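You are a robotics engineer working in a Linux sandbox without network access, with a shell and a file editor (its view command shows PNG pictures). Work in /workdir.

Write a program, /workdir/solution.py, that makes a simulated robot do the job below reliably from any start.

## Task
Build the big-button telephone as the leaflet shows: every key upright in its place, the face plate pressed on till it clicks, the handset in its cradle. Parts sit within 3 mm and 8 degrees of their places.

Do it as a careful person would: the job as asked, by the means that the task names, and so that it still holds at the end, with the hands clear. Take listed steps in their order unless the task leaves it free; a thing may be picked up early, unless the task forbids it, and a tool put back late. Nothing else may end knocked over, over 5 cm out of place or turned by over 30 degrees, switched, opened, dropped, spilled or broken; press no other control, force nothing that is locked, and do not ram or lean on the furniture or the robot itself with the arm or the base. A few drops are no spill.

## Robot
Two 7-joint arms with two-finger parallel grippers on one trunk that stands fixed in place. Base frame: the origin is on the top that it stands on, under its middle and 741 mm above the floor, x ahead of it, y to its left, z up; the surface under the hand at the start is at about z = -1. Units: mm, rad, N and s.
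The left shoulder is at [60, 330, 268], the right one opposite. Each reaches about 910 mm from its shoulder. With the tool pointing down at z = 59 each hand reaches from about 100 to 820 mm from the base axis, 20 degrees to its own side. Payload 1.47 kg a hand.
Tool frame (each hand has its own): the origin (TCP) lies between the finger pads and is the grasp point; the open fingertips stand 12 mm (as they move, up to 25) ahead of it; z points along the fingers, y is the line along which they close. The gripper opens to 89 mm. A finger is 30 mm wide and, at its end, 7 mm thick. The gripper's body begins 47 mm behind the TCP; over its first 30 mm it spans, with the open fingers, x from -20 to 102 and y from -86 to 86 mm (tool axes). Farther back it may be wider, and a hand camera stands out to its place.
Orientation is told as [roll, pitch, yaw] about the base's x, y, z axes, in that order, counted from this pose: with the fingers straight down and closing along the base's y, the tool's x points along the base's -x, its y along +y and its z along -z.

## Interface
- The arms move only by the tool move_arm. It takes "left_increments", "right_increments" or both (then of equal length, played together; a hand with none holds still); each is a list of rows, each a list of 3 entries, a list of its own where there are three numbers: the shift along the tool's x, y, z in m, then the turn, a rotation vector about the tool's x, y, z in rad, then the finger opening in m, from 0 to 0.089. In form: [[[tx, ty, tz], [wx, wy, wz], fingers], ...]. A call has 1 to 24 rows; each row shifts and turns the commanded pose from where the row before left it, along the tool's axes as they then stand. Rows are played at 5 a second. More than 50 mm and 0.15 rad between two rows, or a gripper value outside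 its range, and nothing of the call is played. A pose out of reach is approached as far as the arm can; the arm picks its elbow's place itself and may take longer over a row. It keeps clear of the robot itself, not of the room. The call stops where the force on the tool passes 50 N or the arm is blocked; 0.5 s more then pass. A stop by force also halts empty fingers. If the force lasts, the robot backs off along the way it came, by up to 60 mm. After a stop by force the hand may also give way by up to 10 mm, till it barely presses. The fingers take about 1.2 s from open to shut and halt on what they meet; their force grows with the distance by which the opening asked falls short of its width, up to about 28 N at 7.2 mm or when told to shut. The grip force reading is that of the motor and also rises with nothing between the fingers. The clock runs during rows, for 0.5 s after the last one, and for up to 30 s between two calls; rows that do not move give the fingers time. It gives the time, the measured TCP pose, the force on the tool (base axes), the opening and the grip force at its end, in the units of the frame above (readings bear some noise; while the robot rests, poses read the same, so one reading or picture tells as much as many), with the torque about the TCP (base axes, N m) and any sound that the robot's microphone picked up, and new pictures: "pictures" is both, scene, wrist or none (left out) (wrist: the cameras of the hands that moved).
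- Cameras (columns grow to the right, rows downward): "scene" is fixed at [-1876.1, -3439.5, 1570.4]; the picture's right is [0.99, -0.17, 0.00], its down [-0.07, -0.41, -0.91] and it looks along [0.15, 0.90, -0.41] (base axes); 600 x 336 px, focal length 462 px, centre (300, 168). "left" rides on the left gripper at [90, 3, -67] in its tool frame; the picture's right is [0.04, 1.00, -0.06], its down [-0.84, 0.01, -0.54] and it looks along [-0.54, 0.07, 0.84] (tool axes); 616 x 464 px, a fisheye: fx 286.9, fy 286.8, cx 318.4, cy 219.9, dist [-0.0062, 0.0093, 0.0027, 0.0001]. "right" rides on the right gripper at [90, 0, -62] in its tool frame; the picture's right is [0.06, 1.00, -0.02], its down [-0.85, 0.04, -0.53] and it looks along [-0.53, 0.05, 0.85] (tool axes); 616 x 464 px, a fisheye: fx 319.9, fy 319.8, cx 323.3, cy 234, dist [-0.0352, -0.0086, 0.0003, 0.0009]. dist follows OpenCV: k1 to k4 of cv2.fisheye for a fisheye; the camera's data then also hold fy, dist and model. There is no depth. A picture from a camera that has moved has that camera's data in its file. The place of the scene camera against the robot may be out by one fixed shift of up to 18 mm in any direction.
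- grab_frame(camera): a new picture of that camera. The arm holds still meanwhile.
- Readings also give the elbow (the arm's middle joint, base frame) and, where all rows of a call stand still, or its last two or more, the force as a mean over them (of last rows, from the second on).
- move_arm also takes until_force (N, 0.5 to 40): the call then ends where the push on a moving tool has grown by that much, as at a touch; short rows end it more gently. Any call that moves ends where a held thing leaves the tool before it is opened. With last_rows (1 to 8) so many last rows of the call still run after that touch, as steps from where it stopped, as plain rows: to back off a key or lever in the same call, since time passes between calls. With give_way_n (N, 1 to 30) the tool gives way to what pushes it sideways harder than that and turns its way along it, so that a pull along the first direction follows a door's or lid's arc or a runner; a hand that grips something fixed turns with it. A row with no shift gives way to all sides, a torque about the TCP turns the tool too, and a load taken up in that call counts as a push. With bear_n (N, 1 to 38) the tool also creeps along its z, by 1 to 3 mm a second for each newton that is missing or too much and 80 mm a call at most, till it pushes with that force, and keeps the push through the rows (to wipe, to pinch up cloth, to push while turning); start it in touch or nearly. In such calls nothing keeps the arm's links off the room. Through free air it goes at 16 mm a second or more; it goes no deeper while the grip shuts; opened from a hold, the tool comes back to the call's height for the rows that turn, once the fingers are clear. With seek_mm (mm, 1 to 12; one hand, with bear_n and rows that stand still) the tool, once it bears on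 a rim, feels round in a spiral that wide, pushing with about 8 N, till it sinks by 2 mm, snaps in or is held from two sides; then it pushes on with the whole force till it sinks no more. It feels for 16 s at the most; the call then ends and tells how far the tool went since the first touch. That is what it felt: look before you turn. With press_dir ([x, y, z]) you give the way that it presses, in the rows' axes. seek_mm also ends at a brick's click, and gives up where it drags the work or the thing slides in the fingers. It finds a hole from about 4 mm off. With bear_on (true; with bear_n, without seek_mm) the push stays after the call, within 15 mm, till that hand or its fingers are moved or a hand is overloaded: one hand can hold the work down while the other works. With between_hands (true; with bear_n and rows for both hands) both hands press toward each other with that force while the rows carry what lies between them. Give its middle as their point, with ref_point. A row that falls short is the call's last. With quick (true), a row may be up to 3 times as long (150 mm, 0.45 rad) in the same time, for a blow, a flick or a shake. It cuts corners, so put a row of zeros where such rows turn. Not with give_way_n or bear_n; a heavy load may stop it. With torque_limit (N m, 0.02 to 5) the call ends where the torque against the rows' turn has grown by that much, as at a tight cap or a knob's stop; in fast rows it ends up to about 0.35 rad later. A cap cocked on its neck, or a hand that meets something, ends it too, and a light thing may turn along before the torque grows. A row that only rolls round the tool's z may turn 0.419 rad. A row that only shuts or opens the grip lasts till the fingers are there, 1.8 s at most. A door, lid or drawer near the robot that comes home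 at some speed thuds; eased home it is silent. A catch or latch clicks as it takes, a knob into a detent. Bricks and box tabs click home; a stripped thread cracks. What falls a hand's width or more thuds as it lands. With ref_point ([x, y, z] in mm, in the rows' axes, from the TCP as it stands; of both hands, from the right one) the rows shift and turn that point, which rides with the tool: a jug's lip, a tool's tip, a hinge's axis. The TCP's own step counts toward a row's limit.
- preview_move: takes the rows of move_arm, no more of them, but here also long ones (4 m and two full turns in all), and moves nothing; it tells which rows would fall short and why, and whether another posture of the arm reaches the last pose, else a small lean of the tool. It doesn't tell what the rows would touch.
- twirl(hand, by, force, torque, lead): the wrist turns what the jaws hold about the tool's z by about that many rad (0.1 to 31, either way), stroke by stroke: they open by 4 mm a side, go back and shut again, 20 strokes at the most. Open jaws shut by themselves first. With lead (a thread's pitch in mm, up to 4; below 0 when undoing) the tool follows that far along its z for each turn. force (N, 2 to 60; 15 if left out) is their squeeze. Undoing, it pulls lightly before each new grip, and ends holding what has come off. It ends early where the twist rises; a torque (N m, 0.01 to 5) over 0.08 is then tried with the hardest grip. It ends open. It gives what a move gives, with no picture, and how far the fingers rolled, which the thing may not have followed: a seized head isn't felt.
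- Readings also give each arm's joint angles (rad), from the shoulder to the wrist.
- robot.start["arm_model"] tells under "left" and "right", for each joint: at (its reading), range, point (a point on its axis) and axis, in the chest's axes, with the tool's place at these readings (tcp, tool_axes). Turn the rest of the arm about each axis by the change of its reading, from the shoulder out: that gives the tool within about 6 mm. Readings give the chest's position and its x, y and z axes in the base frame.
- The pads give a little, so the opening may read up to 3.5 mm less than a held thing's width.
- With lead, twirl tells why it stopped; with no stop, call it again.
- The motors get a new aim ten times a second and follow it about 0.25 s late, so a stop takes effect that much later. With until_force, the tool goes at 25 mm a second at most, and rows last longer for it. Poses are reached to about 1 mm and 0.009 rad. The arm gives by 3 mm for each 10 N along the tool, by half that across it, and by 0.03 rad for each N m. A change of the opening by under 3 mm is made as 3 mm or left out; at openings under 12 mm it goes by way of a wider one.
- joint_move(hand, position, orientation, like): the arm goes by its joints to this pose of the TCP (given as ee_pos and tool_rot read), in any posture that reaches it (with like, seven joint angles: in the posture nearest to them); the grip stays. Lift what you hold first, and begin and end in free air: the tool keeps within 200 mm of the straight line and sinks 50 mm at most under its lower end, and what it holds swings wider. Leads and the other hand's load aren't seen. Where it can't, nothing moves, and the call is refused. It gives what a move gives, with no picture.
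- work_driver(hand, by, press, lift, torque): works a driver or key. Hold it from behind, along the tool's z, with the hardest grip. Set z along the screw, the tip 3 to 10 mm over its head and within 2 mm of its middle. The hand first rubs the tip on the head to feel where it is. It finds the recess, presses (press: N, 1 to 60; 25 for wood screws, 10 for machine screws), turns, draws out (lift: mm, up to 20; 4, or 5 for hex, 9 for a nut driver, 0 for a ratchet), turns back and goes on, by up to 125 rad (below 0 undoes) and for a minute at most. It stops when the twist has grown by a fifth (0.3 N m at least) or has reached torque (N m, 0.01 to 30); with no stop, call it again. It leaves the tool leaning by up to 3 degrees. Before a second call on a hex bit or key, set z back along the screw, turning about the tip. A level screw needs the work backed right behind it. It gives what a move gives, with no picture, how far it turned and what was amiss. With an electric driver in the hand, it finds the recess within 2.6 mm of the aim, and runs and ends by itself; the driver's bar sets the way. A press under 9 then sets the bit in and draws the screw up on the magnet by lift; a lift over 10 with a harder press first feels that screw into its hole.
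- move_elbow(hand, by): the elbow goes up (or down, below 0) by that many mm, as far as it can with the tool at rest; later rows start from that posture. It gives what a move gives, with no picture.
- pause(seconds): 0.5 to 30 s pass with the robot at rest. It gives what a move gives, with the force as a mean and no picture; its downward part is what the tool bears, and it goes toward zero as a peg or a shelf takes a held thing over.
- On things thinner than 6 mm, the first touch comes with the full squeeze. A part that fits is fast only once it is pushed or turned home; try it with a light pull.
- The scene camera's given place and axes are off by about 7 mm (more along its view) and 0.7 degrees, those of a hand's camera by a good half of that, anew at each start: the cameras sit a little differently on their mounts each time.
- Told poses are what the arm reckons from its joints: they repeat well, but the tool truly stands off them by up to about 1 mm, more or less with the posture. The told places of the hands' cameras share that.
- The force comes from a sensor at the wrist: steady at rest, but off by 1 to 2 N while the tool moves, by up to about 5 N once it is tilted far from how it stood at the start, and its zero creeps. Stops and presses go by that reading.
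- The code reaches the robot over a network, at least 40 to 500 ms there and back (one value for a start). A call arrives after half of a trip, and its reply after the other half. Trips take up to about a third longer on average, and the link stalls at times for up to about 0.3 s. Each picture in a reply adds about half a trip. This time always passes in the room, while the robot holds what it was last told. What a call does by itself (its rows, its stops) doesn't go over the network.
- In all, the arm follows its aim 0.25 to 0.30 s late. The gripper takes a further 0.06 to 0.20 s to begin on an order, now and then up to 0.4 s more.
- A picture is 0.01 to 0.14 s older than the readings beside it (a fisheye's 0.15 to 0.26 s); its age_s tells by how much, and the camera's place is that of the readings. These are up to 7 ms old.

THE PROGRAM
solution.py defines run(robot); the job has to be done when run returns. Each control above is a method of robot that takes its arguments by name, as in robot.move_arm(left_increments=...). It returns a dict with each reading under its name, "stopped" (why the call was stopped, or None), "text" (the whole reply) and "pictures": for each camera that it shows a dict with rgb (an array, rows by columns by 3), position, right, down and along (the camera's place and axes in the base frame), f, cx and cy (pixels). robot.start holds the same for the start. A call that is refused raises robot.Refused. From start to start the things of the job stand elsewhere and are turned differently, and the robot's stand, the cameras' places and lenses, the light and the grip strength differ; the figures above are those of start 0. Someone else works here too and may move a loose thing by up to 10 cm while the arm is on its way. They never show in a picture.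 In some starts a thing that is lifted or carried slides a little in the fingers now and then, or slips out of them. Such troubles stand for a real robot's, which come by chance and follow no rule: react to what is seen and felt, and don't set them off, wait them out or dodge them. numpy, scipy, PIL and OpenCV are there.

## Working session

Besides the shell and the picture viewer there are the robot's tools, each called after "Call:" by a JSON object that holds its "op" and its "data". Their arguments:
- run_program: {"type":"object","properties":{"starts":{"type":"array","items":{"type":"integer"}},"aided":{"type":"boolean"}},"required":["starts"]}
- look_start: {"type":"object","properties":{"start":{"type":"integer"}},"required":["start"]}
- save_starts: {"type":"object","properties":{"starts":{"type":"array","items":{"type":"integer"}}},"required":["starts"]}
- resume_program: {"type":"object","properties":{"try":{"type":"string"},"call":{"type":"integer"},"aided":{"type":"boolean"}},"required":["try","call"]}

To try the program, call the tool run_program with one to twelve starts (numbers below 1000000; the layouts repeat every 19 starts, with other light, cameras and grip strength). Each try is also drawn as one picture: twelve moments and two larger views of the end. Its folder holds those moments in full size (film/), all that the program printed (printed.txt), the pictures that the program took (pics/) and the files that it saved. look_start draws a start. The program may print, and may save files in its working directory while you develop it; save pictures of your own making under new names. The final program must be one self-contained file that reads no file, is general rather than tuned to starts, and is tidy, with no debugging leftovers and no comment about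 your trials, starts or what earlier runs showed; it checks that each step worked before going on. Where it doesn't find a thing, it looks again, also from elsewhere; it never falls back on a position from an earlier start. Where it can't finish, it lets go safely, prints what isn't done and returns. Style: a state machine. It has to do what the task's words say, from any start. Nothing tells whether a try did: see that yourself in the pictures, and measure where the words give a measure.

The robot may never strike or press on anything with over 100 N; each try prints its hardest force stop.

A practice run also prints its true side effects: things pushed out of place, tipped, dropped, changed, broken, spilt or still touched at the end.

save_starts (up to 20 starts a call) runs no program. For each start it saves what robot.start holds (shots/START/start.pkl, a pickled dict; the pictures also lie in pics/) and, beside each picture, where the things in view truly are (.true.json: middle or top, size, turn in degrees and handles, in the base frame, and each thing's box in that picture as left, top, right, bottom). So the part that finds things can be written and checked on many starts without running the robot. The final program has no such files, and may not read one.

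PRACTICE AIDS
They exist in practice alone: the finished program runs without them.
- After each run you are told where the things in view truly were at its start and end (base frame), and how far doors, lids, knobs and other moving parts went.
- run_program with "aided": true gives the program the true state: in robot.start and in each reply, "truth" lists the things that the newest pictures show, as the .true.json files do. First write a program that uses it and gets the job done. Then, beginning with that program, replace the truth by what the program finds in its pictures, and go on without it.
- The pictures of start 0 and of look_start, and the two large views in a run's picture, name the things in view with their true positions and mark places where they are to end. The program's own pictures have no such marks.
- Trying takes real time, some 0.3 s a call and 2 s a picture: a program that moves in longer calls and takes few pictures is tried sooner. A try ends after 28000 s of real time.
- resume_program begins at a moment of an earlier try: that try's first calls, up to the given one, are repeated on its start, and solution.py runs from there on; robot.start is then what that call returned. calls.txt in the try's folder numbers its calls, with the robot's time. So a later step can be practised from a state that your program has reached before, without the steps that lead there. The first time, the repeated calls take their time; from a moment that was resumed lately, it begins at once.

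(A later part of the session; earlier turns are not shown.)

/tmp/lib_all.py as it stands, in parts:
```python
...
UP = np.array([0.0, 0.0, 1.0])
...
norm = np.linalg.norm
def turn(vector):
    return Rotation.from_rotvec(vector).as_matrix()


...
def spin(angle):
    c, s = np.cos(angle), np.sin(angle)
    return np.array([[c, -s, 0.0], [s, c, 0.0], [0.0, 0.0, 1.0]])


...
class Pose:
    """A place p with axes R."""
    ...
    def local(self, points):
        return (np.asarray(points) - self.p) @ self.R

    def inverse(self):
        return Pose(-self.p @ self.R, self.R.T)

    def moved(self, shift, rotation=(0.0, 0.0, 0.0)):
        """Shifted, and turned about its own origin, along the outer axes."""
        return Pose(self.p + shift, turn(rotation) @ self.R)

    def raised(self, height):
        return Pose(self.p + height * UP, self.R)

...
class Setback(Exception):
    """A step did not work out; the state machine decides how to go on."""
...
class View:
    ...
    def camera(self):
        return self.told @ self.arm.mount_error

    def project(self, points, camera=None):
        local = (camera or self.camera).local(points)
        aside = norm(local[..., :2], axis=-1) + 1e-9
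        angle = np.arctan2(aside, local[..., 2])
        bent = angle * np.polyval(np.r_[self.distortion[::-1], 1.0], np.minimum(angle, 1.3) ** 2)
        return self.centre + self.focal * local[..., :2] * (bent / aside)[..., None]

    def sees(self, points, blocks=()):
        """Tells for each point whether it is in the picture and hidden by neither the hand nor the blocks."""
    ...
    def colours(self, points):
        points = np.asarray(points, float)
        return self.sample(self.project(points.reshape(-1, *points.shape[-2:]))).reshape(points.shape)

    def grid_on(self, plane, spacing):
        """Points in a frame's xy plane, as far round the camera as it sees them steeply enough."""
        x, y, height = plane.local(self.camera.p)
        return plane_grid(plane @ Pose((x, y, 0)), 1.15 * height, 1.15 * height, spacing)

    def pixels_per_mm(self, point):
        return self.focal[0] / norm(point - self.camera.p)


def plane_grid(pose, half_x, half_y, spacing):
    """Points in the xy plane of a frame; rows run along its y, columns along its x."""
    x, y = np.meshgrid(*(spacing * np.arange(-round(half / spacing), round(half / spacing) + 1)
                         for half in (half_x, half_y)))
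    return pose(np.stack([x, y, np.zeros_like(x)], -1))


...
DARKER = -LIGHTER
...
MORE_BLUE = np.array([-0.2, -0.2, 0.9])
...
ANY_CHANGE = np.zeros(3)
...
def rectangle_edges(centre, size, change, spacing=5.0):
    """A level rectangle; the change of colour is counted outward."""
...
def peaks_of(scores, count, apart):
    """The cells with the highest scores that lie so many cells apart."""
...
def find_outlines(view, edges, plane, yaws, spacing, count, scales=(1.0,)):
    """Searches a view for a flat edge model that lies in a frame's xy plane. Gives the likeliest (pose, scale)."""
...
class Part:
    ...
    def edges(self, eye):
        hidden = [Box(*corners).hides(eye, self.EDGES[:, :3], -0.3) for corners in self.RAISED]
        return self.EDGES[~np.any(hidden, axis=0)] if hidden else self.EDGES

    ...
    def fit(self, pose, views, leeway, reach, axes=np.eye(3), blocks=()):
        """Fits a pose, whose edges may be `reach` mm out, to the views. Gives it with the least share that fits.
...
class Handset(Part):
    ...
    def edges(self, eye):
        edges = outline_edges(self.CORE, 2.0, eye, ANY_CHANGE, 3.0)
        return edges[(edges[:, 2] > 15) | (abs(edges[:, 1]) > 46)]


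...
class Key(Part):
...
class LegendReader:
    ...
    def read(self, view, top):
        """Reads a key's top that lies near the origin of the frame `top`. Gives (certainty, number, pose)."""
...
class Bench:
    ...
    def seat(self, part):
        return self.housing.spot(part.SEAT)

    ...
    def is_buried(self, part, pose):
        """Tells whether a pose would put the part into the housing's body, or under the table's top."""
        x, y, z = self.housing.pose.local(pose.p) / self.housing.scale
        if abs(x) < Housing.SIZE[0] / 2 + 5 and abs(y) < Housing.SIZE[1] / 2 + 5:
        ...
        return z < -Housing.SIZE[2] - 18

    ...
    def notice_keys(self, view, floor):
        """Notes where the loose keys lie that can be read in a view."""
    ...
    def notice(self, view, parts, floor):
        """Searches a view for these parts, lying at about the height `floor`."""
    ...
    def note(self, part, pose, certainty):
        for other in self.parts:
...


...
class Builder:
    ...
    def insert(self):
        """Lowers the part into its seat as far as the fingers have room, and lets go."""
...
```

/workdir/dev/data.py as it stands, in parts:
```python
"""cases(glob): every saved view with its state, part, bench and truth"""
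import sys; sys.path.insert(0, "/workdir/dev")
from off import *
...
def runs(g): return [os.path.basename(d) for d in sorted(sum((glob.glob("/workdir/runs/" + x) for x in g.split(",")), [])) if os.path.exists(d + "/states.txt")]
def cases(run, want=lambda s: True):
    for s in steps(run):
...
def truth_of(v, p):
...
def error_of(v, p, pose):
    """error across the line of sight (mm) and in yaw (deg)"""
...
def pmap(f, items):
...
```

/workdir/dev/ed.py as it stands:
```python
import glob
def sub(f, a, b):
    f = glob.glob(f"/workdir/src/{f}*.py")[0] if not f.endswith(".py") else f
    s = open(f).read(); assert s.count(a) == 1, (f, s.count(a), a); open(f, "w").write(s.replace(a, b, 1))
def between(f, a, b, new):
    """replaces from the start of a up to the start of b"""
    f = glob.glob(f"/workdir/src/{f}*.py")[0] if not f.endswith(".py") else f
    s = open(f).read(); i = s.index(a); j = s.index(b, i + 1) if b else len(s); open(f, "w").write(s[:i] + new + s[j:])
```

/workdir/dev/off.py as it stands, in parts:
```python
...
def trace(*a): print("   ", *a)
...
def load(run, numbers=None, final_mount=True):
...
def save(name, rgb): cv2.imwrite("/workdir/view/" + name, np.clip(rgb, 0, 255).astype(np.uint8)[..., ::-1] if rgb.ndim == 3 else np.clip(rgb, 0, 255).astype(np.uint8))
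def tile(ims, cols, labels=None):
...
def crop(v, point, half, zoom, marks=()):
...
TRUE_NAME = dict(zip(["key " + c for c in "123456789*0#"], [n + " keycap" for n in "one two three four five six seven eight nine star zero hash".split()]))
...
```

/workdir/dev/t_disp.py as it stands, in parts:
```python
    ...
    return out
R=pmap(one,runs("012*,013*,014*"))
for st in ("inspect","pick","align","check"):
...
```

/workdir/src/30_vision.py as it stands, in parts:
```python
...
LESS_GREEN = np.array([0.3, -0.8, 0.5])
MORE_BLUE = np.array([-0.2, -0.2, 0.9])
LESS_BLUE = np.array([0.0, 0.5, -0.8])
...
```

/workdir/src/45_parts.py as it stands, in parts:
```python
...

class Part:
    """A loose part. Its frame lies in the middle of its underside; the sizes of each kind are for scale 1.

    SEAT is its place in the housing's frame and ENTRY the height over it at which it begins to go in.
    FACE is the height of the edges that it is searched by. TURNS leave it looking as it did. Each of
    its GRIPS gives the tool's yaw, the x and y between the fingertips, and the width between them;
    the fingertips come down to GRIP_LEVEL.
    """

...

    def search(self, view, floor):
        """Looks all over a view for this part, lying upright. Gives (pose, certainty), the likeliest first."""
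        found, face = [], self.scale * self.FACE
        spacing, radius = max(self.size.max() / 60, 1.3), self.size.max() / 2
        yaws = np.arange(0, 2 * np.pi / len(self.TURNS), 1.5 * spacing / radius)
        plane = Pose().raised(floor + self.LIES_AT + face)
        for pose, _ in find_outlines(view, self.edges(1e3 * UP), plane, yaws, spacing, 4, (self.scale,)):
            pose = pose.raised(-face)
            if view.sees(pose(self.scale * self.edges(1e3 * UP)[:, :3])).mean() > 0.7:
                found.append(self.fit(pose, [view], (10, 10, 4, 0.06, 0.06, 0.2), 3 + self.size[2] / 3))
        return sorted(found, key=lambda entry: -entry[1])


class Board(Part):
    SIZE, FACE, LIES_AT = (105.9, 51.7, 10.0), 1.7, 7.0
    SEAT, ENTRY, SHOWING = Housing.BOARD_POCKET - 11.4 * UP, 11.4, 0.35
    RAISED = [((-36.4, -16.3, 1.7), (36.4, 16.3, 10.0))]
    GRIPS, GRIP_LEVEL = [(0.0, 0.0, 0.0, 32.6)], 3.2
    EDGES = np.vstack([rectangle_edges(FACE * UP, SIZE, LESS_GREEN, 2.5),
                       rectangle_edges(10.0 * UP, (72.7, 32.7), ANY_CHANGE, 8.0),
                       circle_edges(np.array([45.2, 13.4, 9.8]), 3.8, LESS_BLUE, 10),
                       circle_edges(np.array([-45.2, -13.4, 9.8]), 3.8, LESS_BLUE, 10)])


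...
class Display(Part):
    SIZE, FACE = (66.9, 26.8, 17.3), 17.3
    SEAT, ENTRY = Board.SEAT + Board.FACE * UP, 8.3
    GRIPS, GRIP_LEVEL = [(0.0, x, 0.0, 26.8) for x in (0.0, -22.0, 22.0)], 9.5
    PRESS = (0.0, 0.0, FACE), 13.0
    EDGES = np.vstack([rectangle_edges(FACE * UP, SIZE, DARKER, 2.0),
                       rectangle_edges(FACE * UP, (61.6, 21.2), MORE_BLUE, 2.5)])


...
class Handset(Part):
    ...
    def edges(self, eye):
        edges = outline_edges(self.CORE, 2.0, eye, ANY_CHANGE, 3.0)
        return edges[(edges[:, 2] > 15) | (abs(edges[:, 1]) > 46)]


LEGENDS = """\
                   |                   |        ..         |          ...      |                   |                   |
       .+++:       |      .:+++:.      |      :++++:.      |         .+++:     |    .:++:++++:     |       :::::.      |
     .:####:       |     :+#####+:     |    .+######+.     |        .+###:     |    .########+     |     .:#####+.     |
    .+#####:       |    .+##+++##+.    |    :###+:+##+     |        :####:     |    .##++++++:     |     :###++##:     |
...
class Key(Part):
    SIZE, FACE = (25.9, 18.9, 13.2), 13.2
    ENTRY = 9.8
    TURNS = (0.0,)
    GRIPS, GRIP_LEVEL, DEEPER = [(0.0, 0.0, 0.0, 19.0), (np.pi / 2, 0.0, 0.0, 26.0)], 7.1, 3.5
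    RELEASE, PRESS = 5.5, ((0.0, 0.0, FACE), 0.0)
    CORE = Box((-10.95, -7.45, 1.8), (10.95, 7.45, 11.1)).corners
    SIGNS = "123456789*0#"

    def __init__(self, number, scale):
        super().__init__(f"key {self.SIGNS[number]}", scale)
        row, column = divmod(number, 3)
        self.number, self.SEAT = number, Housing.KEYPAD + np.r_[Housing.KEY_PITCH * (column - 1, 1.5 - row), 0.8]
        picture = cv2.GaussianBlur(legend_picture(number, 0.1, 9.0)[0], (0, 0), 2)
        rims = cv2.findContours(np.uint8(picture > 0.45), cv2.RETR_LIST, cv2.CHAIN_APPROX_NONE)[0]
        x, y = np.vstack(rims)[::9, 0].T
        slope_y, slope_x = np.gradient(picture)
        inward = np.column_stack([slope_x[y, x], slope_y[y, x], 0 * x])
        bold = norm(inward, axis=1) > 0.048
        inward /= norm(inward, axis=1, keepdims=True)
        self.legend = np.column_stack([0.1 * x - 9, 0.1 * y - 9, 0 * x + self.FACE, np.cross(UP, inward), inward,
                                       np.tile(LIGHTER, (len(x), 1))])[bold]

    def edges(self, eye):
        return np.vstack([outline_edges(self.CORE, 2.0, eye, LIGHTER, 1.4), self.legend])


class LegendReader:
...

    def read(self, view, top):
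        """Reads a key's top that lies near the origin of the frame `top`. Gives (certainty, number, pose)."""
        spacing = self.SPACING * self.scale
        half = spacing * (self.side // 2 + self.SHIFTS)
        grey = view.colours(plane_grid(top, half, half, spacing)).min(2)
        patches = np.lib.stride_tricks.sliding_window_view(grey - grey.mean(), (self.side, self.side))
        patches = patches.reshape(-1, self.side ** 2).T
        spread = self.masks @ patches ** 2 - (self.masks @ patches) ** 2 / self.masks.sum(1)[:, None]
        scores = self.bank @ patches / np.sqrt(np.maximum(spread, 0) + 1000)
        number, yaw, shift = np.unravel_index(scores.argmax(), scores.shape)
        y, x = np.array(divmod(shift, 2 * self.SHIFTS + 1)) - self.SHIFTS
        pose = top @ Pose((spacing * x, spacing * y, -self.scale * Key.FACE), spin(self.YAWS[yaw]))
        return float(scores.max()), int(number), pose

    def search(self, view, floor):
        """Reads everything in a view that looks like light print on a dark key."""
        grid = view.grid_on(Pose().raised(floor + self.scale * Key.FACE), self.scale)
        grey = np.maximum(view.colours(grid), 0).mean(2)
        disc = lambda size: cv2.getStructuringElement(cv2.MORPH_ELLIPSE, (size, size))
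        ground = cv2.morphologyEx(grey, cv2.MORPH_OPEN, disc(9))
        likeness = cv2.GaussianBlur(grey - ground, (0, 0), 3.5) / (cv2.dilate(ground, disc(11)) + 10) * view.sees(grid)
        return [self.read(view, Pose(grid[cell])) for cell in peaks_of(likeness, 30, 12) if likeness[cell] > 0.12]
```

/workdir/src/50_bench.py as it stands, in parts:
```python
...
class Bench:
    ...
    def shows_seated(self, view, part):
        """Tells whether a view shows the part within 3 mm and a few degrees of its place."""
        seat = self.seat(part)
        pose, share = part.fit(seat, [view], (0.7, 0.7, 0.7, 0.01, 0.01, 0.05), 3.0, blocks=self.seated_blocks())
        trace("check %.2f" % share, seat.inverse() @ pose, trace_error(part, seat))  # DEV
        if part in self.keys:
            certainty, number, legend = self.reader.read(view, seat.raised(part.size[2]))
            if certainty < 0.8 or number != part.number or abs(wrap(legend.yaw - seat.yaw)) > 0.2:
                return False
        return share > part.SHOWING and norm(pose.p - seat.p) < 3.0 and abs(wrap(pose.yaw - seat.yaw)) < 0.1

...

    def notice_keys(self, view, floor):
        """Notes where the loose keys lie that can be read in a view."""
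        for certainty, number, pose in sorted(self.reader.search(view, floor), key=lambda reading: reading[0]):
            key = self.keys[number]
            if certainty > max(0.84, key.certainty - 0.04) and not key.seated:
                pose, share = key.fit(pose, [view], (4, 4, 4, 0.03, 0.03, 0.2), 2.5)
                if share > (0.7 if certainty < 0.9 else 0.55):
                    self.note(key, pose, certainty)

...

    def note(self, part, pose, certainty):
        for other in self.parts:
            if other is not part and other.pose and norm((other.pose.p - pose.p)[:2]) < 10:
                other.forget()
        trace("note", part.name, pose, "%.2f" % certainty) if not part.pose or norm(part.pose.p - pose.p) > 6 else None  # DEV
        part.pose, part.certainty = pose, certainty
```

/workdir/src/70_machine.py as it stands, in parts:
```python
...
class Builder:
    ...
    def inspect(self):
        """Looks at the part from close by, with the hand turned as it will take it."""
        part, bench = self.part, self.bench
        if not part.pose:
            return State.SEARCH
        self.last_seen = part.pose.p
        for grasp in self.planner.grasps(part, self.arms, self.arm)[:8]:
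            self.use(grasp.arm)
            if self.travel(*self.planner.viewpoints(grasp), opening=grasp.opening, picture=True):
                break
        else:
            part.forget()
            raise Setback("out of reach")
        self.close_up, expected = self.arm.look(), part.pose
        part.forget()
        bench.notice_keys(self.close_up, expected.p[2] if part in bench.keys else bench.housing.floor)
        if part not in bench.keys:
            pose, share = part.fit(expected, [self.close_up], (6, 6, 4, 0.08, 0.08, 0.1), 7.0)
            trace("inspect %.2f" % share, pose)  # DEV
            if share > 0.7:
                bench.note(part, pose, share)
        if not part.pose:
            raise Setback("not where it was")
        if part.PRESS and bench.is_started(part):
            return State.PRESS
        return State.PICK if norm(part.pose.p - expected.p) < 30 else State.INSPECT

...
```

```bash
cd /workdir && PYTHONPATH=dev python3 - <<'E'
from ed import *
sub("30","MORE_BLUE = np.array([-0.2, -0.2, 0.9])","LESS_YELLOW = np.array([0.15, -1.2, 1.05])")
sub("45","""rectangle_edges(FACE * UP, SIZE, DARKER, 2.0),
                       rectangle_edges(FACE * UP, (61.6, 21.2), MORE_BLUE, 2.5)""","""rectangle_edges(FACE * UP, SIZE, ANY_CHANGE, 2.0),
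                       rectangle_edges(FACE * UP, (61.6, 21.2), LESS_YELLOW, 2.5)""")
E
cat > dev/t_basin.py <<'E'
import sys; sys.path.insert(0, "/workdir/dev")
from data import *
def one(run):
    out=[]; rng=np.random.default_rng(0); cnt=collections.Counter()
    for s,v,B,p in cases(run,lambda s:s["state"] in("inspect","search")):
      for p in B.parts:
        T,tilt=truth_of(v,p); kind=type(p).__name__
        if T is None or p.seated or tilt>2 or norm(T.p-v.camera.p)>290 or cnt[kind]>=(4 if kind!="Key" else 8) or cnt[p.name]>=(4 if kind!="Key" else 1) or norm((T.p-v.camera.p)[:2])>v.camera.p[2]*.9: continue
        if v.sees(T(p.scale*p.edges(1e3*UP)[:,:3])).mean()<.85: continue
        cnt[kind]+=1; cnt[p.name]+=kind=="Key"
        for rep in range(2):
            c=Pose(T(p.FACE*UP)); P=c.moved(rng.normal(0,2 if kind=="Key" else 4,3),rng.normal(0,1,3)*(.2,.2,.06))@c.inverse()@T; t=time.process_time()
            pose,share=p.fit(P,[v],(10,10,8,.3,.3,.2),4+p.size.max()/15)
            if len(sys.argv)>1: pose,share=p.fit(pose,[v],(10,10,8,.3,.3,.2),4+p.size.max()/15)
            out.append((kind,share,*error_of(v,p,pose),np.degrees(pose.tilt),time.process_time()-t))
    return out
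R=pmap(one,runs("012*,013*,014*"))
for k in sorted({r[0] for r in R}):
    a=np.array([r[1:] for r in R if r[0]==k]); ok=(a[:,1]<2.2)&(a[:,2]<4)&(a[:,3]<7)
    print(k,len(a),"ok %.2f"%ok.mean(),"share ok",np.percentile(a[ok,0],[0,5,50]),"bad",np.percentile(a[~ok,0],[50,90,100]) if (~ok).any() else "","tilt",np.percentile(a[ok,3],[50,90]),"t %.3f"%a[:,4].mean())
E
export OMP_NUM_THREADS=1 OPENBLAS_NUM_THREADS=1; python3 dev/t_basin.py; python3 dev/t_basin.py 2
```

```text
Board 28 ok 1.00 share ok [0.92 0.92 0.94] bad  tilt [0.52 0.66] t 0.021
Display 110 ok 0.91 share ok [0.68 0.76 0.94] bad [0.78 0.89 0.94] tilt [1.58 3.87] t 0.017
Handset 46 ok 0.61 share ok [0.82 0.85 0.99] bad [0.8  0.85 0.94] tilt [0.6  3.89] t 0.020
Key 336 ok 0.89 share ok [0.63 0.86 0.96] bad [0.79 0.94 0.95] tilt [1.36 3.76] t 0.015
Plate 78 ok 0.86 share ok [0.86 0.92 0.99] bad [0.44 0.96 0.97] tilt [0.23 0.47] t 0.030
Speaker 72 ok 0.78 share ok [0.9  0.99 1.  ] bad [0.34 0.87 1.  ] tilt [0.97 2.42] t 0.013
Board 28 ok 1.00 share ok [0.92 0.93 0.95] bad  tilt [0.55 0.66] t 0.041
Display 110 ok 0.95 share ok [0.69 0.76 0.92] bad [0.7  0.88 0.94] tilt [1.45 3.87] t 0.034
Handset 46 ok 0.80 share ok [0.83 0.89 0.99] bad [0.81 0.84 0.89] tilt [0.53 2.24] t 0.040
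Key 336 ok 0.95 share ok [0.52 0.89 0.96] bad [0.71 0.92 0.96] tilt [1.09 3.03] t 0.029
Plate 78 ok 0.86 share ok [0.87 0.94 0.99] bad [0.45 0.97 0.97] tilt [0.23 0.44] t 0.060
Speaker 72 ok 0.85 share ok [0.9  0.99 1.  ] bad [0.38 1.   1.  ] tilt [0.93 2.27] t 0.025
```

```bash
cd /workdir && python3 dev/t_gal.py '012*,013_start4,014_start1,014_start7' handset inspect 190 6 && cp view/m.png view/a.png && python3 dev/t_gal.py '014_start1*,014_start0,014_start3,014_start7,014_start8,013_start4' speaker inspect 95 12 && python3 -c "
import cv2,numpy as np
a=cv2.imread('/workdir/view/a.png');b=cv2.imread('/workdir/view/m.png');cv2.imwrite('/workdir/view/m.png',np.vstack([a,b]))"
```

```text
(no output)
```

View /workdir/view/m.png

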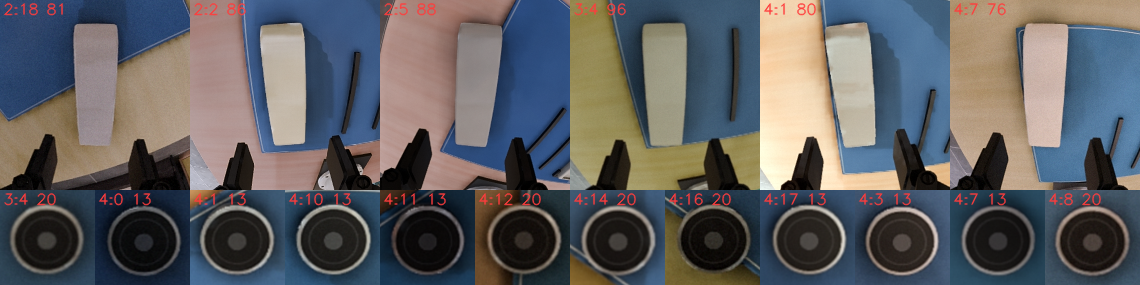

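```bash
cd /workdir && PYTHONPATH=dev python3 - <<'E'
from ed import *
between("45","    def search(self, view, floor):\n        \"\"\"Looks all over","class Board",'''    def settle(self, rough, view, tilts=TILTS):
        """Fits a roughly known pose to a view, trying these tilts as long as it fits badly."""
        reach, face = 4 + self.size.max() / 15, Pose(rough(self.scale * self.FACE * UP))
        best = self.fit(rough, [view], (10, 10, 4, 0.06, 0.06, 0.2), reach)
        for tilt in tilts:
            if best[1] > 0.88:
                break
            pose = face.moved(0.0, tilt) @ face.inverse() @ rough
            for _ in range(2):
                pose, share = self.fit(pose, [view], (10, 10, 8, 0.3, 0.3, 0.2), reach)
            if share > best[1] + 0.05 and pose.tilt < MOST_TILT:
                best = pose, share
        return best

    def search(self, view, floor, tilts):
        """Looks all over a view for this part, lying face up. Gives (pose, certainty), the likeliest first."""
        found, face = [], self.scale * self.FACE
        spacing, radius = max(self.size.max() / 60, 1.3), self.size.max() / 2
        yaws = np.arange(0, 2 * np.pi / len(self.TURNS), 1.5 * spacing / radius)
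        plane = Pose().raised(floor + self.LIES_AT + face)
        for pose, _ in find_outlines(view, self.edges(1e3 * UP), plane, yaws, spacing, 5, [self.scale]):
            pose, share = self.settle(pose.raised(-face), view, tilts)
            if view.sees(pose(self.scale * self.edges(1e3 * UP)[:, :3])).mean() > 0.7 and self.has_its_colour(view, pose):
                found.append((pose, share))
        return sorted(found, key=lambda entry: -entry[1])

    def has_its_colour(self, view, pose):
        return True


''')
sub("45","class Part:","""TILTS = [np.zeros(3)] + [0.4 * spin(k * np.pi / 3)[0] for k in range(6)]
MOST_TILT = 0.8


class Part:""")
sub("45","""        return edges[(edges[:, 2] > 15) | (abs(edges[:, 1]) > 46)]
""","""        return edges[(edges[:, 2] > 15) | (abs(edges[:, 1]) > 46)]

    def has_its_colour(self, view, pose):
        \"\"\"Its back is plain and pale.\"\"\"
        red, _, blue = np.log(np.maximum(view.colours(plane_grid(pose @ Pose(self.size * UP), 15, 70, 2.5)), 0) + 20).T
        return abs(np.mean(blue - red)) < 0.35 and np.std(blue - red) < 0.06 and abs(np.diff(red)).mean() < 0.04
""")
between("45","    def read(self, view, top):","    def search(self, view, floor):\n        \"\"\"Reads every",'''    def read(self, view, top):
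        """Reads a key's top that lies near the origin of the frame `top`.

        Gives (certainty, number, pose) for the best reading and for the best one the other way round.
        """
        spacing = self.SPACING * self.scale
        half = spacing * (self.side // 2 + self.SHIFTS)
        grey = view.colours(plane_grid(top, half, half, spacing)).min(2)
        patches = np.lib.stride_tricks.sliding_window_view(grey - grey.mean(), (self.side, self.side))
        patches = patches.reshape(-1, self.side ** 2).T
        spread = self.masks @ patches ** 2 - (self.masks @ patches) ** 2 / self.masks.sum(1)[:, None]
        scores, readings = self.bank @ patches / np.sqrt(np.maximum(spread, 0) + 1000), []
        for _ in range(2):
            number, yaw, shift = np.unravel_index(scores.argmax(), scores.shape)
            y, x = np.array(divmod(shift, 2 * self.SHIFTS + 1)) - self.SHIFTS
            pose = top @ Pose((spacing * x, spacing * y, -self.scale * Key.FACE), spin(self.YAWS[yaw]))
            readings.append((float(scores.max()), int(number), pose))
            scores[:, np.cos(self.YAWS - self.YAWS[yaw]) > -0.9] = 0.0
        return readings

''')
between("45","    def search(self, view, floor):\n        \"\"\"Reads every",None,'''    def prints(self, view, floor):
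        """The spots in a view that look like light print on a dark key."""
        grid = view.grid_on(Pose().raised(floor + self.scale * Key.FACE), self.scale)
        grey = np.maximum(view.colours(grid), 0).mean(2)
        narrow, wide = (cv2.getStructuringElement(cv2.MORPH_ELLIPSE, (size, size)) for size in (9, 11))
        ground = cv2.morphologyEx(grey, cv2.MORPH_OPEN, narrow)
        likeness = cv2.GaussianBlur(grey - ground, (0, 0), 3.5) / (cv2.dilate(ground, wide) + 10) * view.sees(grid)
        return [grid[cell] for cell in peaks_of(likeness, 30, 12) if likeness[cell] > 0.12]

    def identify(self, view, spot, keys, tilts):
        """Gives (certainty, key, pose) for the key whose legend and outline fit best at a spot."""
        best = 0.0, None, None
        for some_tilts in (tilts[:1], tilts[1:]):
            pairs = sorted((self.read(view, Pose(spot, turn(tilt))) for tilt in some_tilts), key=lambda pair: -pair[0][0])
            for likeness, number, pose in itertools.chain(*pairs[:2]):
                if likeness < 0.6:
                    continue
                key = keys[number]
                pose, share = key.settle(pose, view, tilts[:1])
                for likeness, again, legend in self.read(view, pose @ Pose(key.size * UP)):
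                    if again == number and legend.R[:, 0] @ pose.R[:, 0] > 0.9 and (likeness + share) / 2 > best[0]:
                        best = (likeness + share) / 2, key, pose
                        self.last = likeness, share  # DEV
            if best[0] > 0.9:
                break
        return best
''')
between("50","    def notice_keys","    def note(",'''    def notice(self, view, parts, floor, tilts=()):
        """Notes where these parts lie, at about the height `floor`. With one key, it notes all that show."""
        if any(part in self.keys for part in parts):
            found = [self.reader.identify(view, spot, self.keys, TILTS) for spot in self.reader.prints(view, floor)]
            for certainty, key, pose in sorted(found, key=lambda entry: entry[0]):
                if key and certainty > max(key.CERTAIN, key.certainty - 0.04) and not key.seated:
                    self.note(key, pose, certainty)
        for part in parts:
            if part not in self.keys:
                for pose, certainty in part.search(view, floor, tilts):
                    if certainty > part.CERTAIN and not self.is_buried(part, pose):
                        self.note(part, pose, certainty)
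                        break

''')
sub("50","certainty, number, legend = self.reader.read(view, seat.raised(part.size[2]))","certainty, number, legend = self.reader.read(view, seat.raised(part.size[2]))[0]")
E
cat > dev/t_keys.py <<'E'
import sys; sys.path.insert(0, "/workdir/dev")
from data import *
def one(run):
    out=[]; cnt=collections.Counter()
    for s,v,B,p in cases(run,lambda s:s["state"] in("inspect","search")):
        kind=s["state"]; cnt[kind]+=1; cnt[kind,p.name]+=1
        if (kind=="search" and cnt[kind]>8) or (kind=="inspect" and (cnt[kind,p.name]>1 or p not in B.keys)): continue
        t=time.process_time(); found=[]
        for spot in B.reader.prints(v,B.housing.floor):
            c,k,pose=B.reader.identify(v,spot,B.keys,TILTS)
            if k and not k.seated and TRUE_NAME[k.name] in v.truth: found.append((c,k,pose,B.reader.last))
        t=time.process_time()-t; good={}
        for c,k,pose,last in found:
            e,y=error_of(v,k,pose)
            if e<4 and y<15: good[k]=(c,*last,np.degrees(pose.tilt))
            else: out.append(("bad",run,v.number,k.name,c,*last,e,y))
        for k in B.keys:
            T,tilt=truth_of(v,k)
            if T is not None and not k.seated and norm((T.p-v.camera.p)[:2])<.9*(v.camera.p[2]-T.p[2]-13) and v.sees(T(k.CORE*1.2)).all():
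                out.append((kind,run,v.number,k.name,*good.get(k,(0,0,0,0)),tilt,t))
    return out
R=pmap(one,runs(sys.argv[1])); pickle.dump(R,open("/tmp/keys.pkl","wb"))
for kind in ("search","inspect"):
  for tilted in (0,1):
    a=np.array([r[4:] for r in R if r[0]==kind and (r[8]>5)==tilted])
    if len(a): print(kind,"tilted"*tilted,len(a),"cert",np.percentile(a[:,0],[1,5,10,25,50]),"tilt err",np.percentile(abs(a[:,3]-a[:,4])[a[:,0]>0],[50,90,100]),"t %.1f"%a[:,5].mean())
bad=sorted([r for r in R if r[0]=="bad"],key=lambda r:-r[4]); print(len(bad))
for r in bad[:12]: print(*r[1:4],np.array(r[4:]))
E
export OMP_NUM_THREADS=1 OPENBLAS_NUM_THREADS=1; time python3 dev/t_keys.py '014*'
```

```text
search  247 cert [0.41 0.91 0.93 0.95 0.97] tilt err [ 0.77  1.83 13.05] t 4.8
search tilted 13 cert [0.89 0.9  0.91 0.94 0.95] tilt err [0.58 1.61 3.29] t 5.9
inspect  122 cert [0.73 0.91 0.93 0.96 0.97] tilt err [0.85 2.03 6.7 ] t 1.8
inspect tilted 5 cert [0.04 0.19 0.37 0.93 0.96] tilt err [0.93 2.44 3.07] t 0.9
1460
014_start0 46 key 0 [  0.9    0.89   0.91   1.91 179.4 ]
014_start11 21 key 2 [  0.88   0.75   1.   273.28 132.7 ]
014_start11 27 key 8 [  0.85   0.88   0.83  74.23 174.66]
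014_start10 25 key 4 [  0.84   0.79   0.89 292.57 170.25]
014_start12 15 key 2 [  0.83   0.86   0.79   0.92 178.47]
014_start11 27 key 8 [  0.82   0.88   0.75 221.94  81.6 ]
014_start8 13 key 8 [  0.81   0.79   0.84 136.19  18.18]
014_start14 15 key 1 [  0.81   0.83   0.8  247.64  54.53]
014_start3 24 key 6 [ 0.81  0.87  0.74  3.69 21.84]
014_start12 13 key 0 [ 0.81  0.84  0.78 93.56 28.05]
014_start7 64 key 0 [  0.8    0.87   0.73   1.35 178.84]
014_start14 13 key 2 [  0.8    0.83   0.77   1.04 178.54]
real	5m57.036s
user	10m39.138s
sys	0m0.835s
```

```bash
cd /workdir && cat > dev/t_keys2.py <<'E'
import sys; sys.path.insert(0, "/workdir/dev")
from data import *
R=pickle.load(open("/tmp/keys.pkl","rb")); ims=[];labs=[]
for r in sorted([r for r in R if r[0]=="bad"],key=lambda r:-r[4])[:8]+sorted([r for r in R if r[0]!="bad"],key=lambda r:r[4])[:8]:
    s,v,B,p=[c for c in cases(r[1],lambda s:r[2] in s["views"]) if c[1].number==r[2]][0]; k=[k for k in B.keys if k.name==r[3]][0]
    if r[0]=="bad":
        c,_,pose=min([B.reader.identify(v,spot,B.keys,TILTS) for spot in B.reader.prints(v,B.housing.floor)],key=lambda f:abs(f[0]-r[4]))
        marks=[pose(k.scale*k.edges(pose.local(v.camera.p))[:60:2,:3])]
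    else: pose=truth_of(v,k)[0]; marks=[]
    half=26*v.pixels_per_mm(pose.p); ims.append(crop(v,pose(7*UP),half,70/half,marks)); labs.append("%s %.2f t%d"%(k.name[-1],r[4],np.degrees(pose.tilt)))
save("m.png",tile([255*(i/255.)**.75 for i in ims],8,labs))
E
export OMP_NUM_THREADS=1 OPENBLAS_NUM_THREADS=1; python3 dev/t_keys2.py
```

```text
(no output)
```

View /workdir/view/m.png

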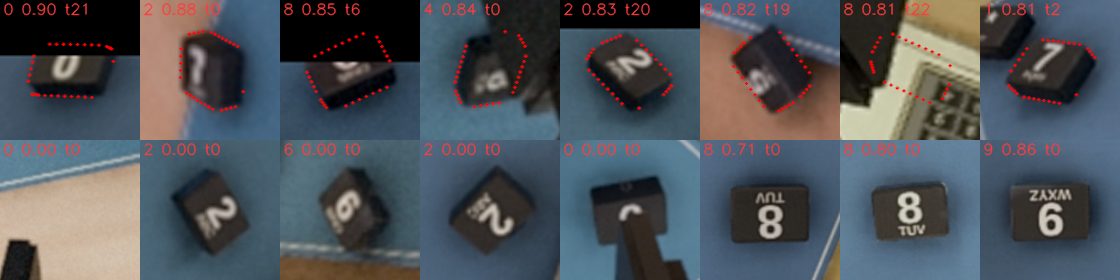

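```bash
cd /workdir && cat > /tmp/d3.py <<'E'
import sys; sys.path.insert(0, "/workdir/dev")
from data import *
R=pickle.load(open("/tmp/keys.pkl","rb"))
for r in [sorted([r for r in R if r[0]!="bad"],key=lambda r:r[4])[i] for i in (1,2,3,5,6,7)]:
    s,v,B,p=[c for c in cases(r[1],lambda s:r[2] in s["views"]) if c[1].number==r[2]][0]; k=[k for k in B.keys if k.name==r[3]][0]
    T=truth_of(v,k)[0]; top=T(k.size*UP); spots=B.reader.prints(v,B.housing.floor); spot=min(spots,key=lambda x:norm(x-top))
    rd=B.reader.read(v,Pose(spot)); pose,share=k.settle(rd[0][2],v,TILTS[:1])
    print(r[1:4],len(spots),(spot-top).round(),[(round(a,2),b+1) for a,b,c in rd],"settle %.2f"%share,(pose.p-T.p).round(1),"narrow %.2f"%k.fit(rd[0][2],[v],(4,4,4,.03,.03,.2),2.5)[1],"true %.2f"%k.fit(T,[v],(4,4,4,.03,.03,.2),1)[1], np.round(r[4:7],2))
E
export OMP_NUM_THREADS=1 OPENBLAS_NUM_THREADS=1; python3 /tmp/d3.py
```

```text
('014_start12', 16, 'key 2') 30 [ 1.  6. -0.] [(0.82, 2), (0.72, 6)] settle 0.75 [ 0.7 -2.3  2.5] narrow 0.70 true 0.94 [0 0 0]
('014_start12', 19, 'key 6') 30 [47. 71. -0.] [(0.26, 7), (0.23, 4)] settle 0.61 [46.3 76.  -5.3] narrow 0.37 true 0.88 [0 0 0]
('014_start14', 13, 'key 2') 30 [2. 6. 1.] [(0.8, 2), (0.68, 6)] settle 0.77 [-2.  -1.5  3.6] narrow 0.49 true 0.93 [0 0 0]
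('014_start14', 68, 'key 8') 11 [-2. -1.  1.] [(0.94, 8), (0.87, 8)] settle 0.97 [-0.3  0.1  1.8] narrow 0.97 true 0.97 [0.71 0.9  0.51]
('014_start1', 52, 'key 8') 14 [-2. -1. -0.] [(0.96, 8), (0.87, 8)] settle 0.97 [ 0.1 -0.1 -0.4] narrow 0.96 true 0.96 [0.8  0.95 0.65]
('014_start14', 72, 'key 9') 30 [-0. -2.  1.] [(0.92, 9), (0.87, 11)] settle 0.76 [ 0.8 -0.8  0.6] narrow 0.72 true 0.72 [0.86 0.96 0.76]
```

```bash
cd /workdir && cat > /tmp/d4.py <<'E'
import sys; sys.path.insert(0, "/workdir/dev")
from data import *
disc=lambda n: cv2.getStructuringElement(cv2.MORPH_ELLIPSE,(n,n))
def one(run):
    out=[]; cnt=collections.Counter()
    for s,v,B,p in cases(run,lambda s:s["state"] in("inspect","search")):
        kind=s["state"]; cnt[kind]+=1; cnt[kind,p.name]+=1
        if (kind=="search" and cnt[kind]>8) or (kind=="inspect" and (cnt[kind,p.name]>1 or p not in B.keys)): continue
        grid=v.grid_on(Pose().raised(B.housing.floor+p.scale*Key.FACE),p.scale); col=np.maximum(v.colours(grid),0); seen=v.sees(grid)
        L=[]
        grey=col.mean(2); g=cv2.morphologyEx(grey,cv2.MORPH_OPEN,disc(9)); L.append(cv2.GaussianBlur(grey-g,(0,0),3.5)/(cv2.dilate(g,disc(11))+10))
        g=cv2.morphologyEx(col.max(2),cv2.MORPH_OPEN,disc(9)); ink=np.maximum(col.min(2)-g,0)
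        L.append(cv2.GaussianBlur(ink,(0,0),3.5)/(cv2.dilate(g,disc(11))+10))
        L.append(cv2.GaussianBlur(ink/(g+10),(0,0),4))
        pit=(cv2.morphologyEx(g,cv2.MORPH_CLOSE,np.ones((41,41),np.uint8))+10)/(g+10)
        L.append(cv2.GaussianBlur(ink/(g+10)*np.clip(2*np.log(pit),0,1),(0,0),4))
        tops=[(k,truth_of(v,k)[0]) for k in B.keys if truth_of(v,k)[0]]
        for i,l in enumerate(L):
            l=l*seen; P=[(l[c],grid[c]) for c in peaks_of(l,40,12)]; px=v.project(np.array([x for _,x in P])); used=set()
            for k,T in tops:
                top=T(k.size*UP); d=norm(px-v.project(top),axis=1)/v.pixels_per_mm(top); j=d.argmin()
                used|=set(np.where(d<8)[0])
                if not k.seated and norm((T.p-v.camera.p)[:2])<.9*(v.camera.p[2]-T.p[2]-13) and v.sees(T(k.CORE*1.2)).all(): out.append((i,1,P[j][0]*(d[j]<10),d[j]))
            out+=[(i,0,P[j][0],0) for j in range(len(P)) if j not in used]
        out.append((-1,0,0,0))
    return out
R=np.array(pmap(one,runs("012*,013*,014*"))); n=(R[:,0]==-1).sum()
for i in range(4):
    a=R[(R[:,0]==i)&(R[:,1]==1)]; b=R[(R[:,0]==i)&(R[:,1]==0)]; ok=a[:,2]>0; q=np.percentile(a[ok,2],[0,1,5,50])
    print(i,len(a),"lost",(~ok).sum(),q,"off",np.percentile(a[ok,3],[50,95,99,100]),"clutter/view at half q1: %.1f"%((b[:,2]>q[1]/2).sum()/n))
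E
export OMP_NUM_THREADS=1 OPENBLAS_NUM_THREADS=1; python3 /tmp/d4.py
```

```text
0 694 lost 1 [0.26 0.33 0.43 1.02] off [1.87 4.37 5.58 6.46] clutter/view at half q1: 15.1
1 694 lost 1 [0.09 0.17 0.28 0.76] off [1.97 4.37 5.4  6.46] clutter/view at half q1: 12.3
2 694 lost 1 [0.15 0.2  0.28 0.72] off [1.92 3.85 4.51 6.46] clutter/view at half q1: 13.3
3 694 lost 3 [0.04 0.07 0.2  0.72] off [1.97 4.53 5.58 6.6 ] clutter/view at half q1: 20.4
```

```bash
cd /workdir && PYTHONPATH=dev python3 - <<'E'
from ed import *
sub("45","peaks_of(likeness, 30, 12) if likeness[cell] > 0.12","peaks_of(likeness, 40, 12) if likeness[cell] > 0.18")
between("45","    def identify(",None,'''    def confirm(self, view, key, pose):
        """How well the legend that shows there agrees with a key in this pose."""
        for likeness, number, legend in self.read(view, pose @ Pose(key.size * UP)):
            if number == key.number and legend.R[:, 0] @ pose.R[:, 0] > 0.95:
                return likeness
        return 0.0

    def identify(self, view, spot, keys):
        """Gives (certainty, key, pose) for the key whose legend and outline fit best at a spot."""
        best = 0.0, None, None
        for tilts in (TILTS[:1], TILTS):
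            pairs = sorted((self.read(view, Pose(spot, turn(tilt))) for tilt in tilts), key=lambda pair: -pair[0][0])
            clearest, _, pose = pairs[0][0]
            spot = pose(self.scale * Key.FACE * UP)
            for likeness, number, rough in itertools.chain(*pairs[:2]):
                key = keys[number]
                if likeness > max(0.7, clearest - 0.12) and view.sees(rough(key.scale * key.CORE[1::2])).all():
                    pose, share = key.settle(rough, view, TILTS[:1])
                    certainty = (share + self.confirm(view, key, pose)) / 2
                    if certainty > best[0]:
                        best = certainty, key, pose
                        self.last = 2 * certainty - share, share  # DEV
            if best[0] > 0.9 or clearest < 0.5:
                break
        return best
''')
sub("dev/t_keys.py","for c,k,pose,last in found:","for c,k,pose,last in sorted(found,key=lambda f:f[0]):")
sub("dev/t_keys.py","B.keys,TILTS)","B.keys)")
sub("dev/t_keys2.py","B.keys,TILTS)","B.keys)")
sub("50","self.keys, TILTS) for spot","self.keys) for spot")
between("50","        if part in self.keys:\n            certainty, number","        return share > part.SHOWING","""        if part in self.keys and self.reader.confirm(view, part, pose) < 0.8:
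            return False
""")
E
export OMP_NUM_THREADS=1 OPENBLAS_NUM_THREADS=1; time python3 dev/t_keys.py '012*,013*,014*'; python3 dev/t_keys2.py; python3 - <<'E'
import pickle,numpy as np
R=pickle.load(open("/tmp/keys.pkl","rb"))
for c in "123456789*0#":
    a=np.array([r[4:7] for r in R if r[0]=="inspect" and r[3][-1]==c and r[4]>0]); print(c,"like",np.percentile(a[:,1],[0,50]).round(2),"share",np.percentile(a[:,2],[0,10,50]).round(2),end=" | ")
E
```

```text
search  435 cert [0.89 0.92 0.93 0.95 0.97] tilt err [ 0.81  1.79 13.05] t 2.7
search tilted 17 cert [0.14 0.72 0.9  0.93 0.94] tilt err [0.73 2.66 6.58] t 3.0
inspect  235 cert [0.87 0.92 0.93 0.96 0.98] tilt err [ 0.78  1.72 10.25] t 0.5
inspect tilted 7 cert [0.05 0.27 0.54 0.92 0.95] tilt err [ 0.75  8.29 15.61] t 0.5
1724
013_start15 18 key 0 [  0.91   0.9    0.93 148.8   90.69]
014_start6 14 key 6 [ 0.88  0.9   0.86 54.28 15.8 ]
013_start6 10 key 6 [ 0.84  0.89  0.8  53.78 15.78]
014_start3 37 key 8 [  0.84   0.88   0.79 103.17  70.93]
013_start9 42 key 0 [  0.83   0.89   0.76 114.83  80.71]
012_start2 14 key 0 [  0.82   0.81   0.84 293.97  22.87]
014_start11 27 key 8 [  0.81   0.88   0.74 222.33  81.72]
014_start14 25 key 8 [  0.79   0.86   0.72 198.4  162.08]
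013_start9 22 key 1 [  0.79   0.73   0.84 267.27 133.77]
013_start9 23 key # [  0.78   0.82   0.74   1.04 178.78]
014_start17 18 key 8 [  0.78   0.83   0.72 186.59  16.17]
013_start17 16 key 8 [  0.77   0.83   0.72 183.24 164.25]
1 like [0.95 0.97] share [0.86 0.9  0.96] | 2 like [0.95 0.98] share [0.89 0.9  0.96] | 3 like [0.95 0.98] share [0.79 0.88 0.98] | 4 like [0.96 0.98] share [0.88 0.91 0.97] | 5 like [0.96 0.98] share [0.86 0.9  0.97] | 6 like [0.95 0.98] share [0.84 0.88 0.95] | 7 like [0.96 0.98] share [0.91 0.92 0.98] | 8 like [0.95 0.98] share [0.8  0.92 0.97] | 9 like [0.96 0.98] share [0.8  0.9  0.98] | * like [0.92 0.98] share [0.69 0.87 0.98] | 0 like [0.96 0.99] share [0.89 0.92 0.98] | # like [0.94 0.98] share [0.9  0.93 0.99] | 
real	6m13.216s
user	11m42.269s
sys	0m1.340s
```

View /workdir/view/m.png

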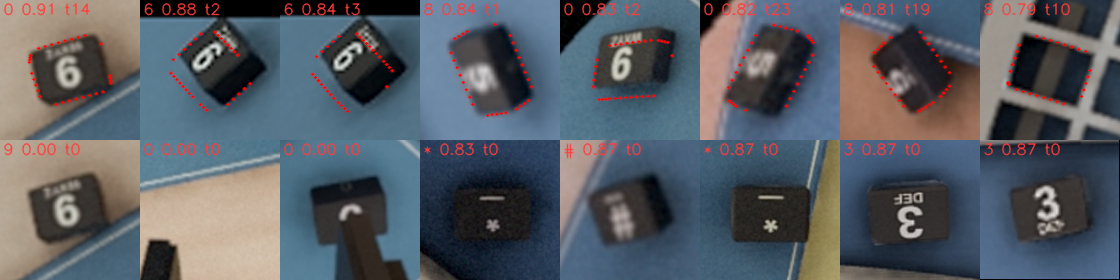

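```bash
cd /workdir && PYTHONPATH=dev python3 - <<'E'
from ed import *
sub("45","certainty = (share + self.confirm(view, key, pose)) / 2","certainty = 0.3 * share + 0.7 * self.confirm(view, key, pose)")
sub("45","2 * certainty - share, share","(certainty - 0.3 * share) / 0.7, share")
sub("45","if best[0] > 0.9 or clearest","if best[0] > 0.935 or clearest")
sub("45","    ENTRY = 9.8\n","    ENTRY, CERTAIN = 9.8, 0.86\n")
between("70","        bench.notice_keys(self.close_up","        if not part.pose:\n            raise Setback(\"not where","""        bench.notice(self.close_up, bench.keys, expected.p[2] if part in bench.keys else bench.housing.floor)
        if part not in bench.keys:
            pose, share = part.settle(expected, self.close_up)
            trace("inspect %.2f" % share, pose)  # DEV
            if share > 0.7 and part.has_its_colour(self.close_up, pose):
                bench.note(part, pose, share)
""")
E
cat > dev/t_find.py <<'E'
import sys; sys.path.insert(0, "/workdir/dev")
from data import *
tilts=TILTS if len(sys.argv)>4 else ()
def one(run):
    out=[]; cnt=0
    for s,v,B,p in cases(run,lambda s:s["state"] in("search",)):
        cnt+=1
        if cnt>int(sys.argv[2]): break
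        for p in B.parts:
            T,tilt=truth_of(v,p)
            if p in B.keys or p.seated or T is None or not re.search(sys.argv[3],p.name): continue
            t=time.process_time(); F=[(pose,c) for pose,c in p.search(v,B.housing.floor,tilts) if not B.is_buried(p,pose)]; t=time.process_time()-t; good=0
            for pose,c in F:
                e,y=error_of(v,p,pose)
                if e<6 and y<10: good=max(good,c)
                elif c>good: out.append(("bad",run,v.number,p.name,c,e,(pose.p,pose.R)))
            if norm((T.p-v.camera.p)[:2])+p.size.max()/3<1.0*(v.camera.p[2]-T.p[2]-p.FACE) and v.sees(T(p.scale*p.edges(1e3*UP)[:,:3])).mean()>.9: out.append(("true",run,v.number,p.name,good,t,(T.p,T.R),tilt))
    return out
R=pmap(one,runs(sys.argv[1])); ims=[];labs=[]
for name in sorted({r[3] for r in R}):
    G=sorted([r for r in R if r[0]=="true" and r[3]==name],key=lambda r:r[4]); F=sorted([r for r in R if r[0]=="bad" and r[3]==name],key=lambda r:-r[4])
    print(name,len(G),"t %.1f"%np.mean([r[5] for r in G] or [0]),"low",np.array([r[4] for r in G[:8]]),"med %.2f"%np.median([r[4] for r in G] or [0]),"false",np.array([r[4] for r in F[:8]]))
    for r in G[:4]+F[:4]:
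        s,v,B,p=[c for c in cases(r[1],lambda s:r[2] in s["views"]) if c[1].number==r[2]][0]; p=[p for p in B.parts if p.name==name][0]; pose=Pose(*r[6])
        half=.8*p.size.max()*v.pixels_per_mm(pose.p); ims.append(crop(v,pose(7*UP),half,70/half,[pose(p.scale*p.edges(pose.local(v.camera.p))[::3,:3])]*(r[0]=="bad"))); labs.append("%s:%d %.2f t%d"%(r[1][9:],r[2],r[4],np.degrees(pose.tilt)))
save("m.png",tile([255*(i/255.)**.75 for i in ims],8,labs))
E
export OMP_NUM_THREADS=1 OPENBLAS_NUM_THREADS=1; time python3 dev/t_find.py '013*,014*' 9 "circ|disp|spea|hand" t
```

```text
circuit board 6 t 1.4 low [0.86 0.87 0.94 0.95 0.97 0.98] med 0.95 false [0.61 0.56 0.55 0.54 0.53 0.51 0.5  0.5 ]
display 32 t 1.8 low [0.68 0.75 0.75 0.79 0.8  0.81 0.82 0.82] med 0.90 false [0.95 0.95 0.95 0.94 0.94 0.92 0.92 0.92]
handset 5 t 0.8 low [0.97 0.99 0.99 0.99 1.  ] med 0.99 false [0.81 0.78 0.78 0.77 0.76 0.76 0.76 0.73]
speaker 10 t 0.9 low [0.99 1.   1.   1.   1.   1.   1.   1.  ] med 1.00 false [0.69 0.56 0.56 0.56 0.54 0.54 0.54 0.53]
real	4m52.109s
user	9m25.778s
sys	0m1.277s
```

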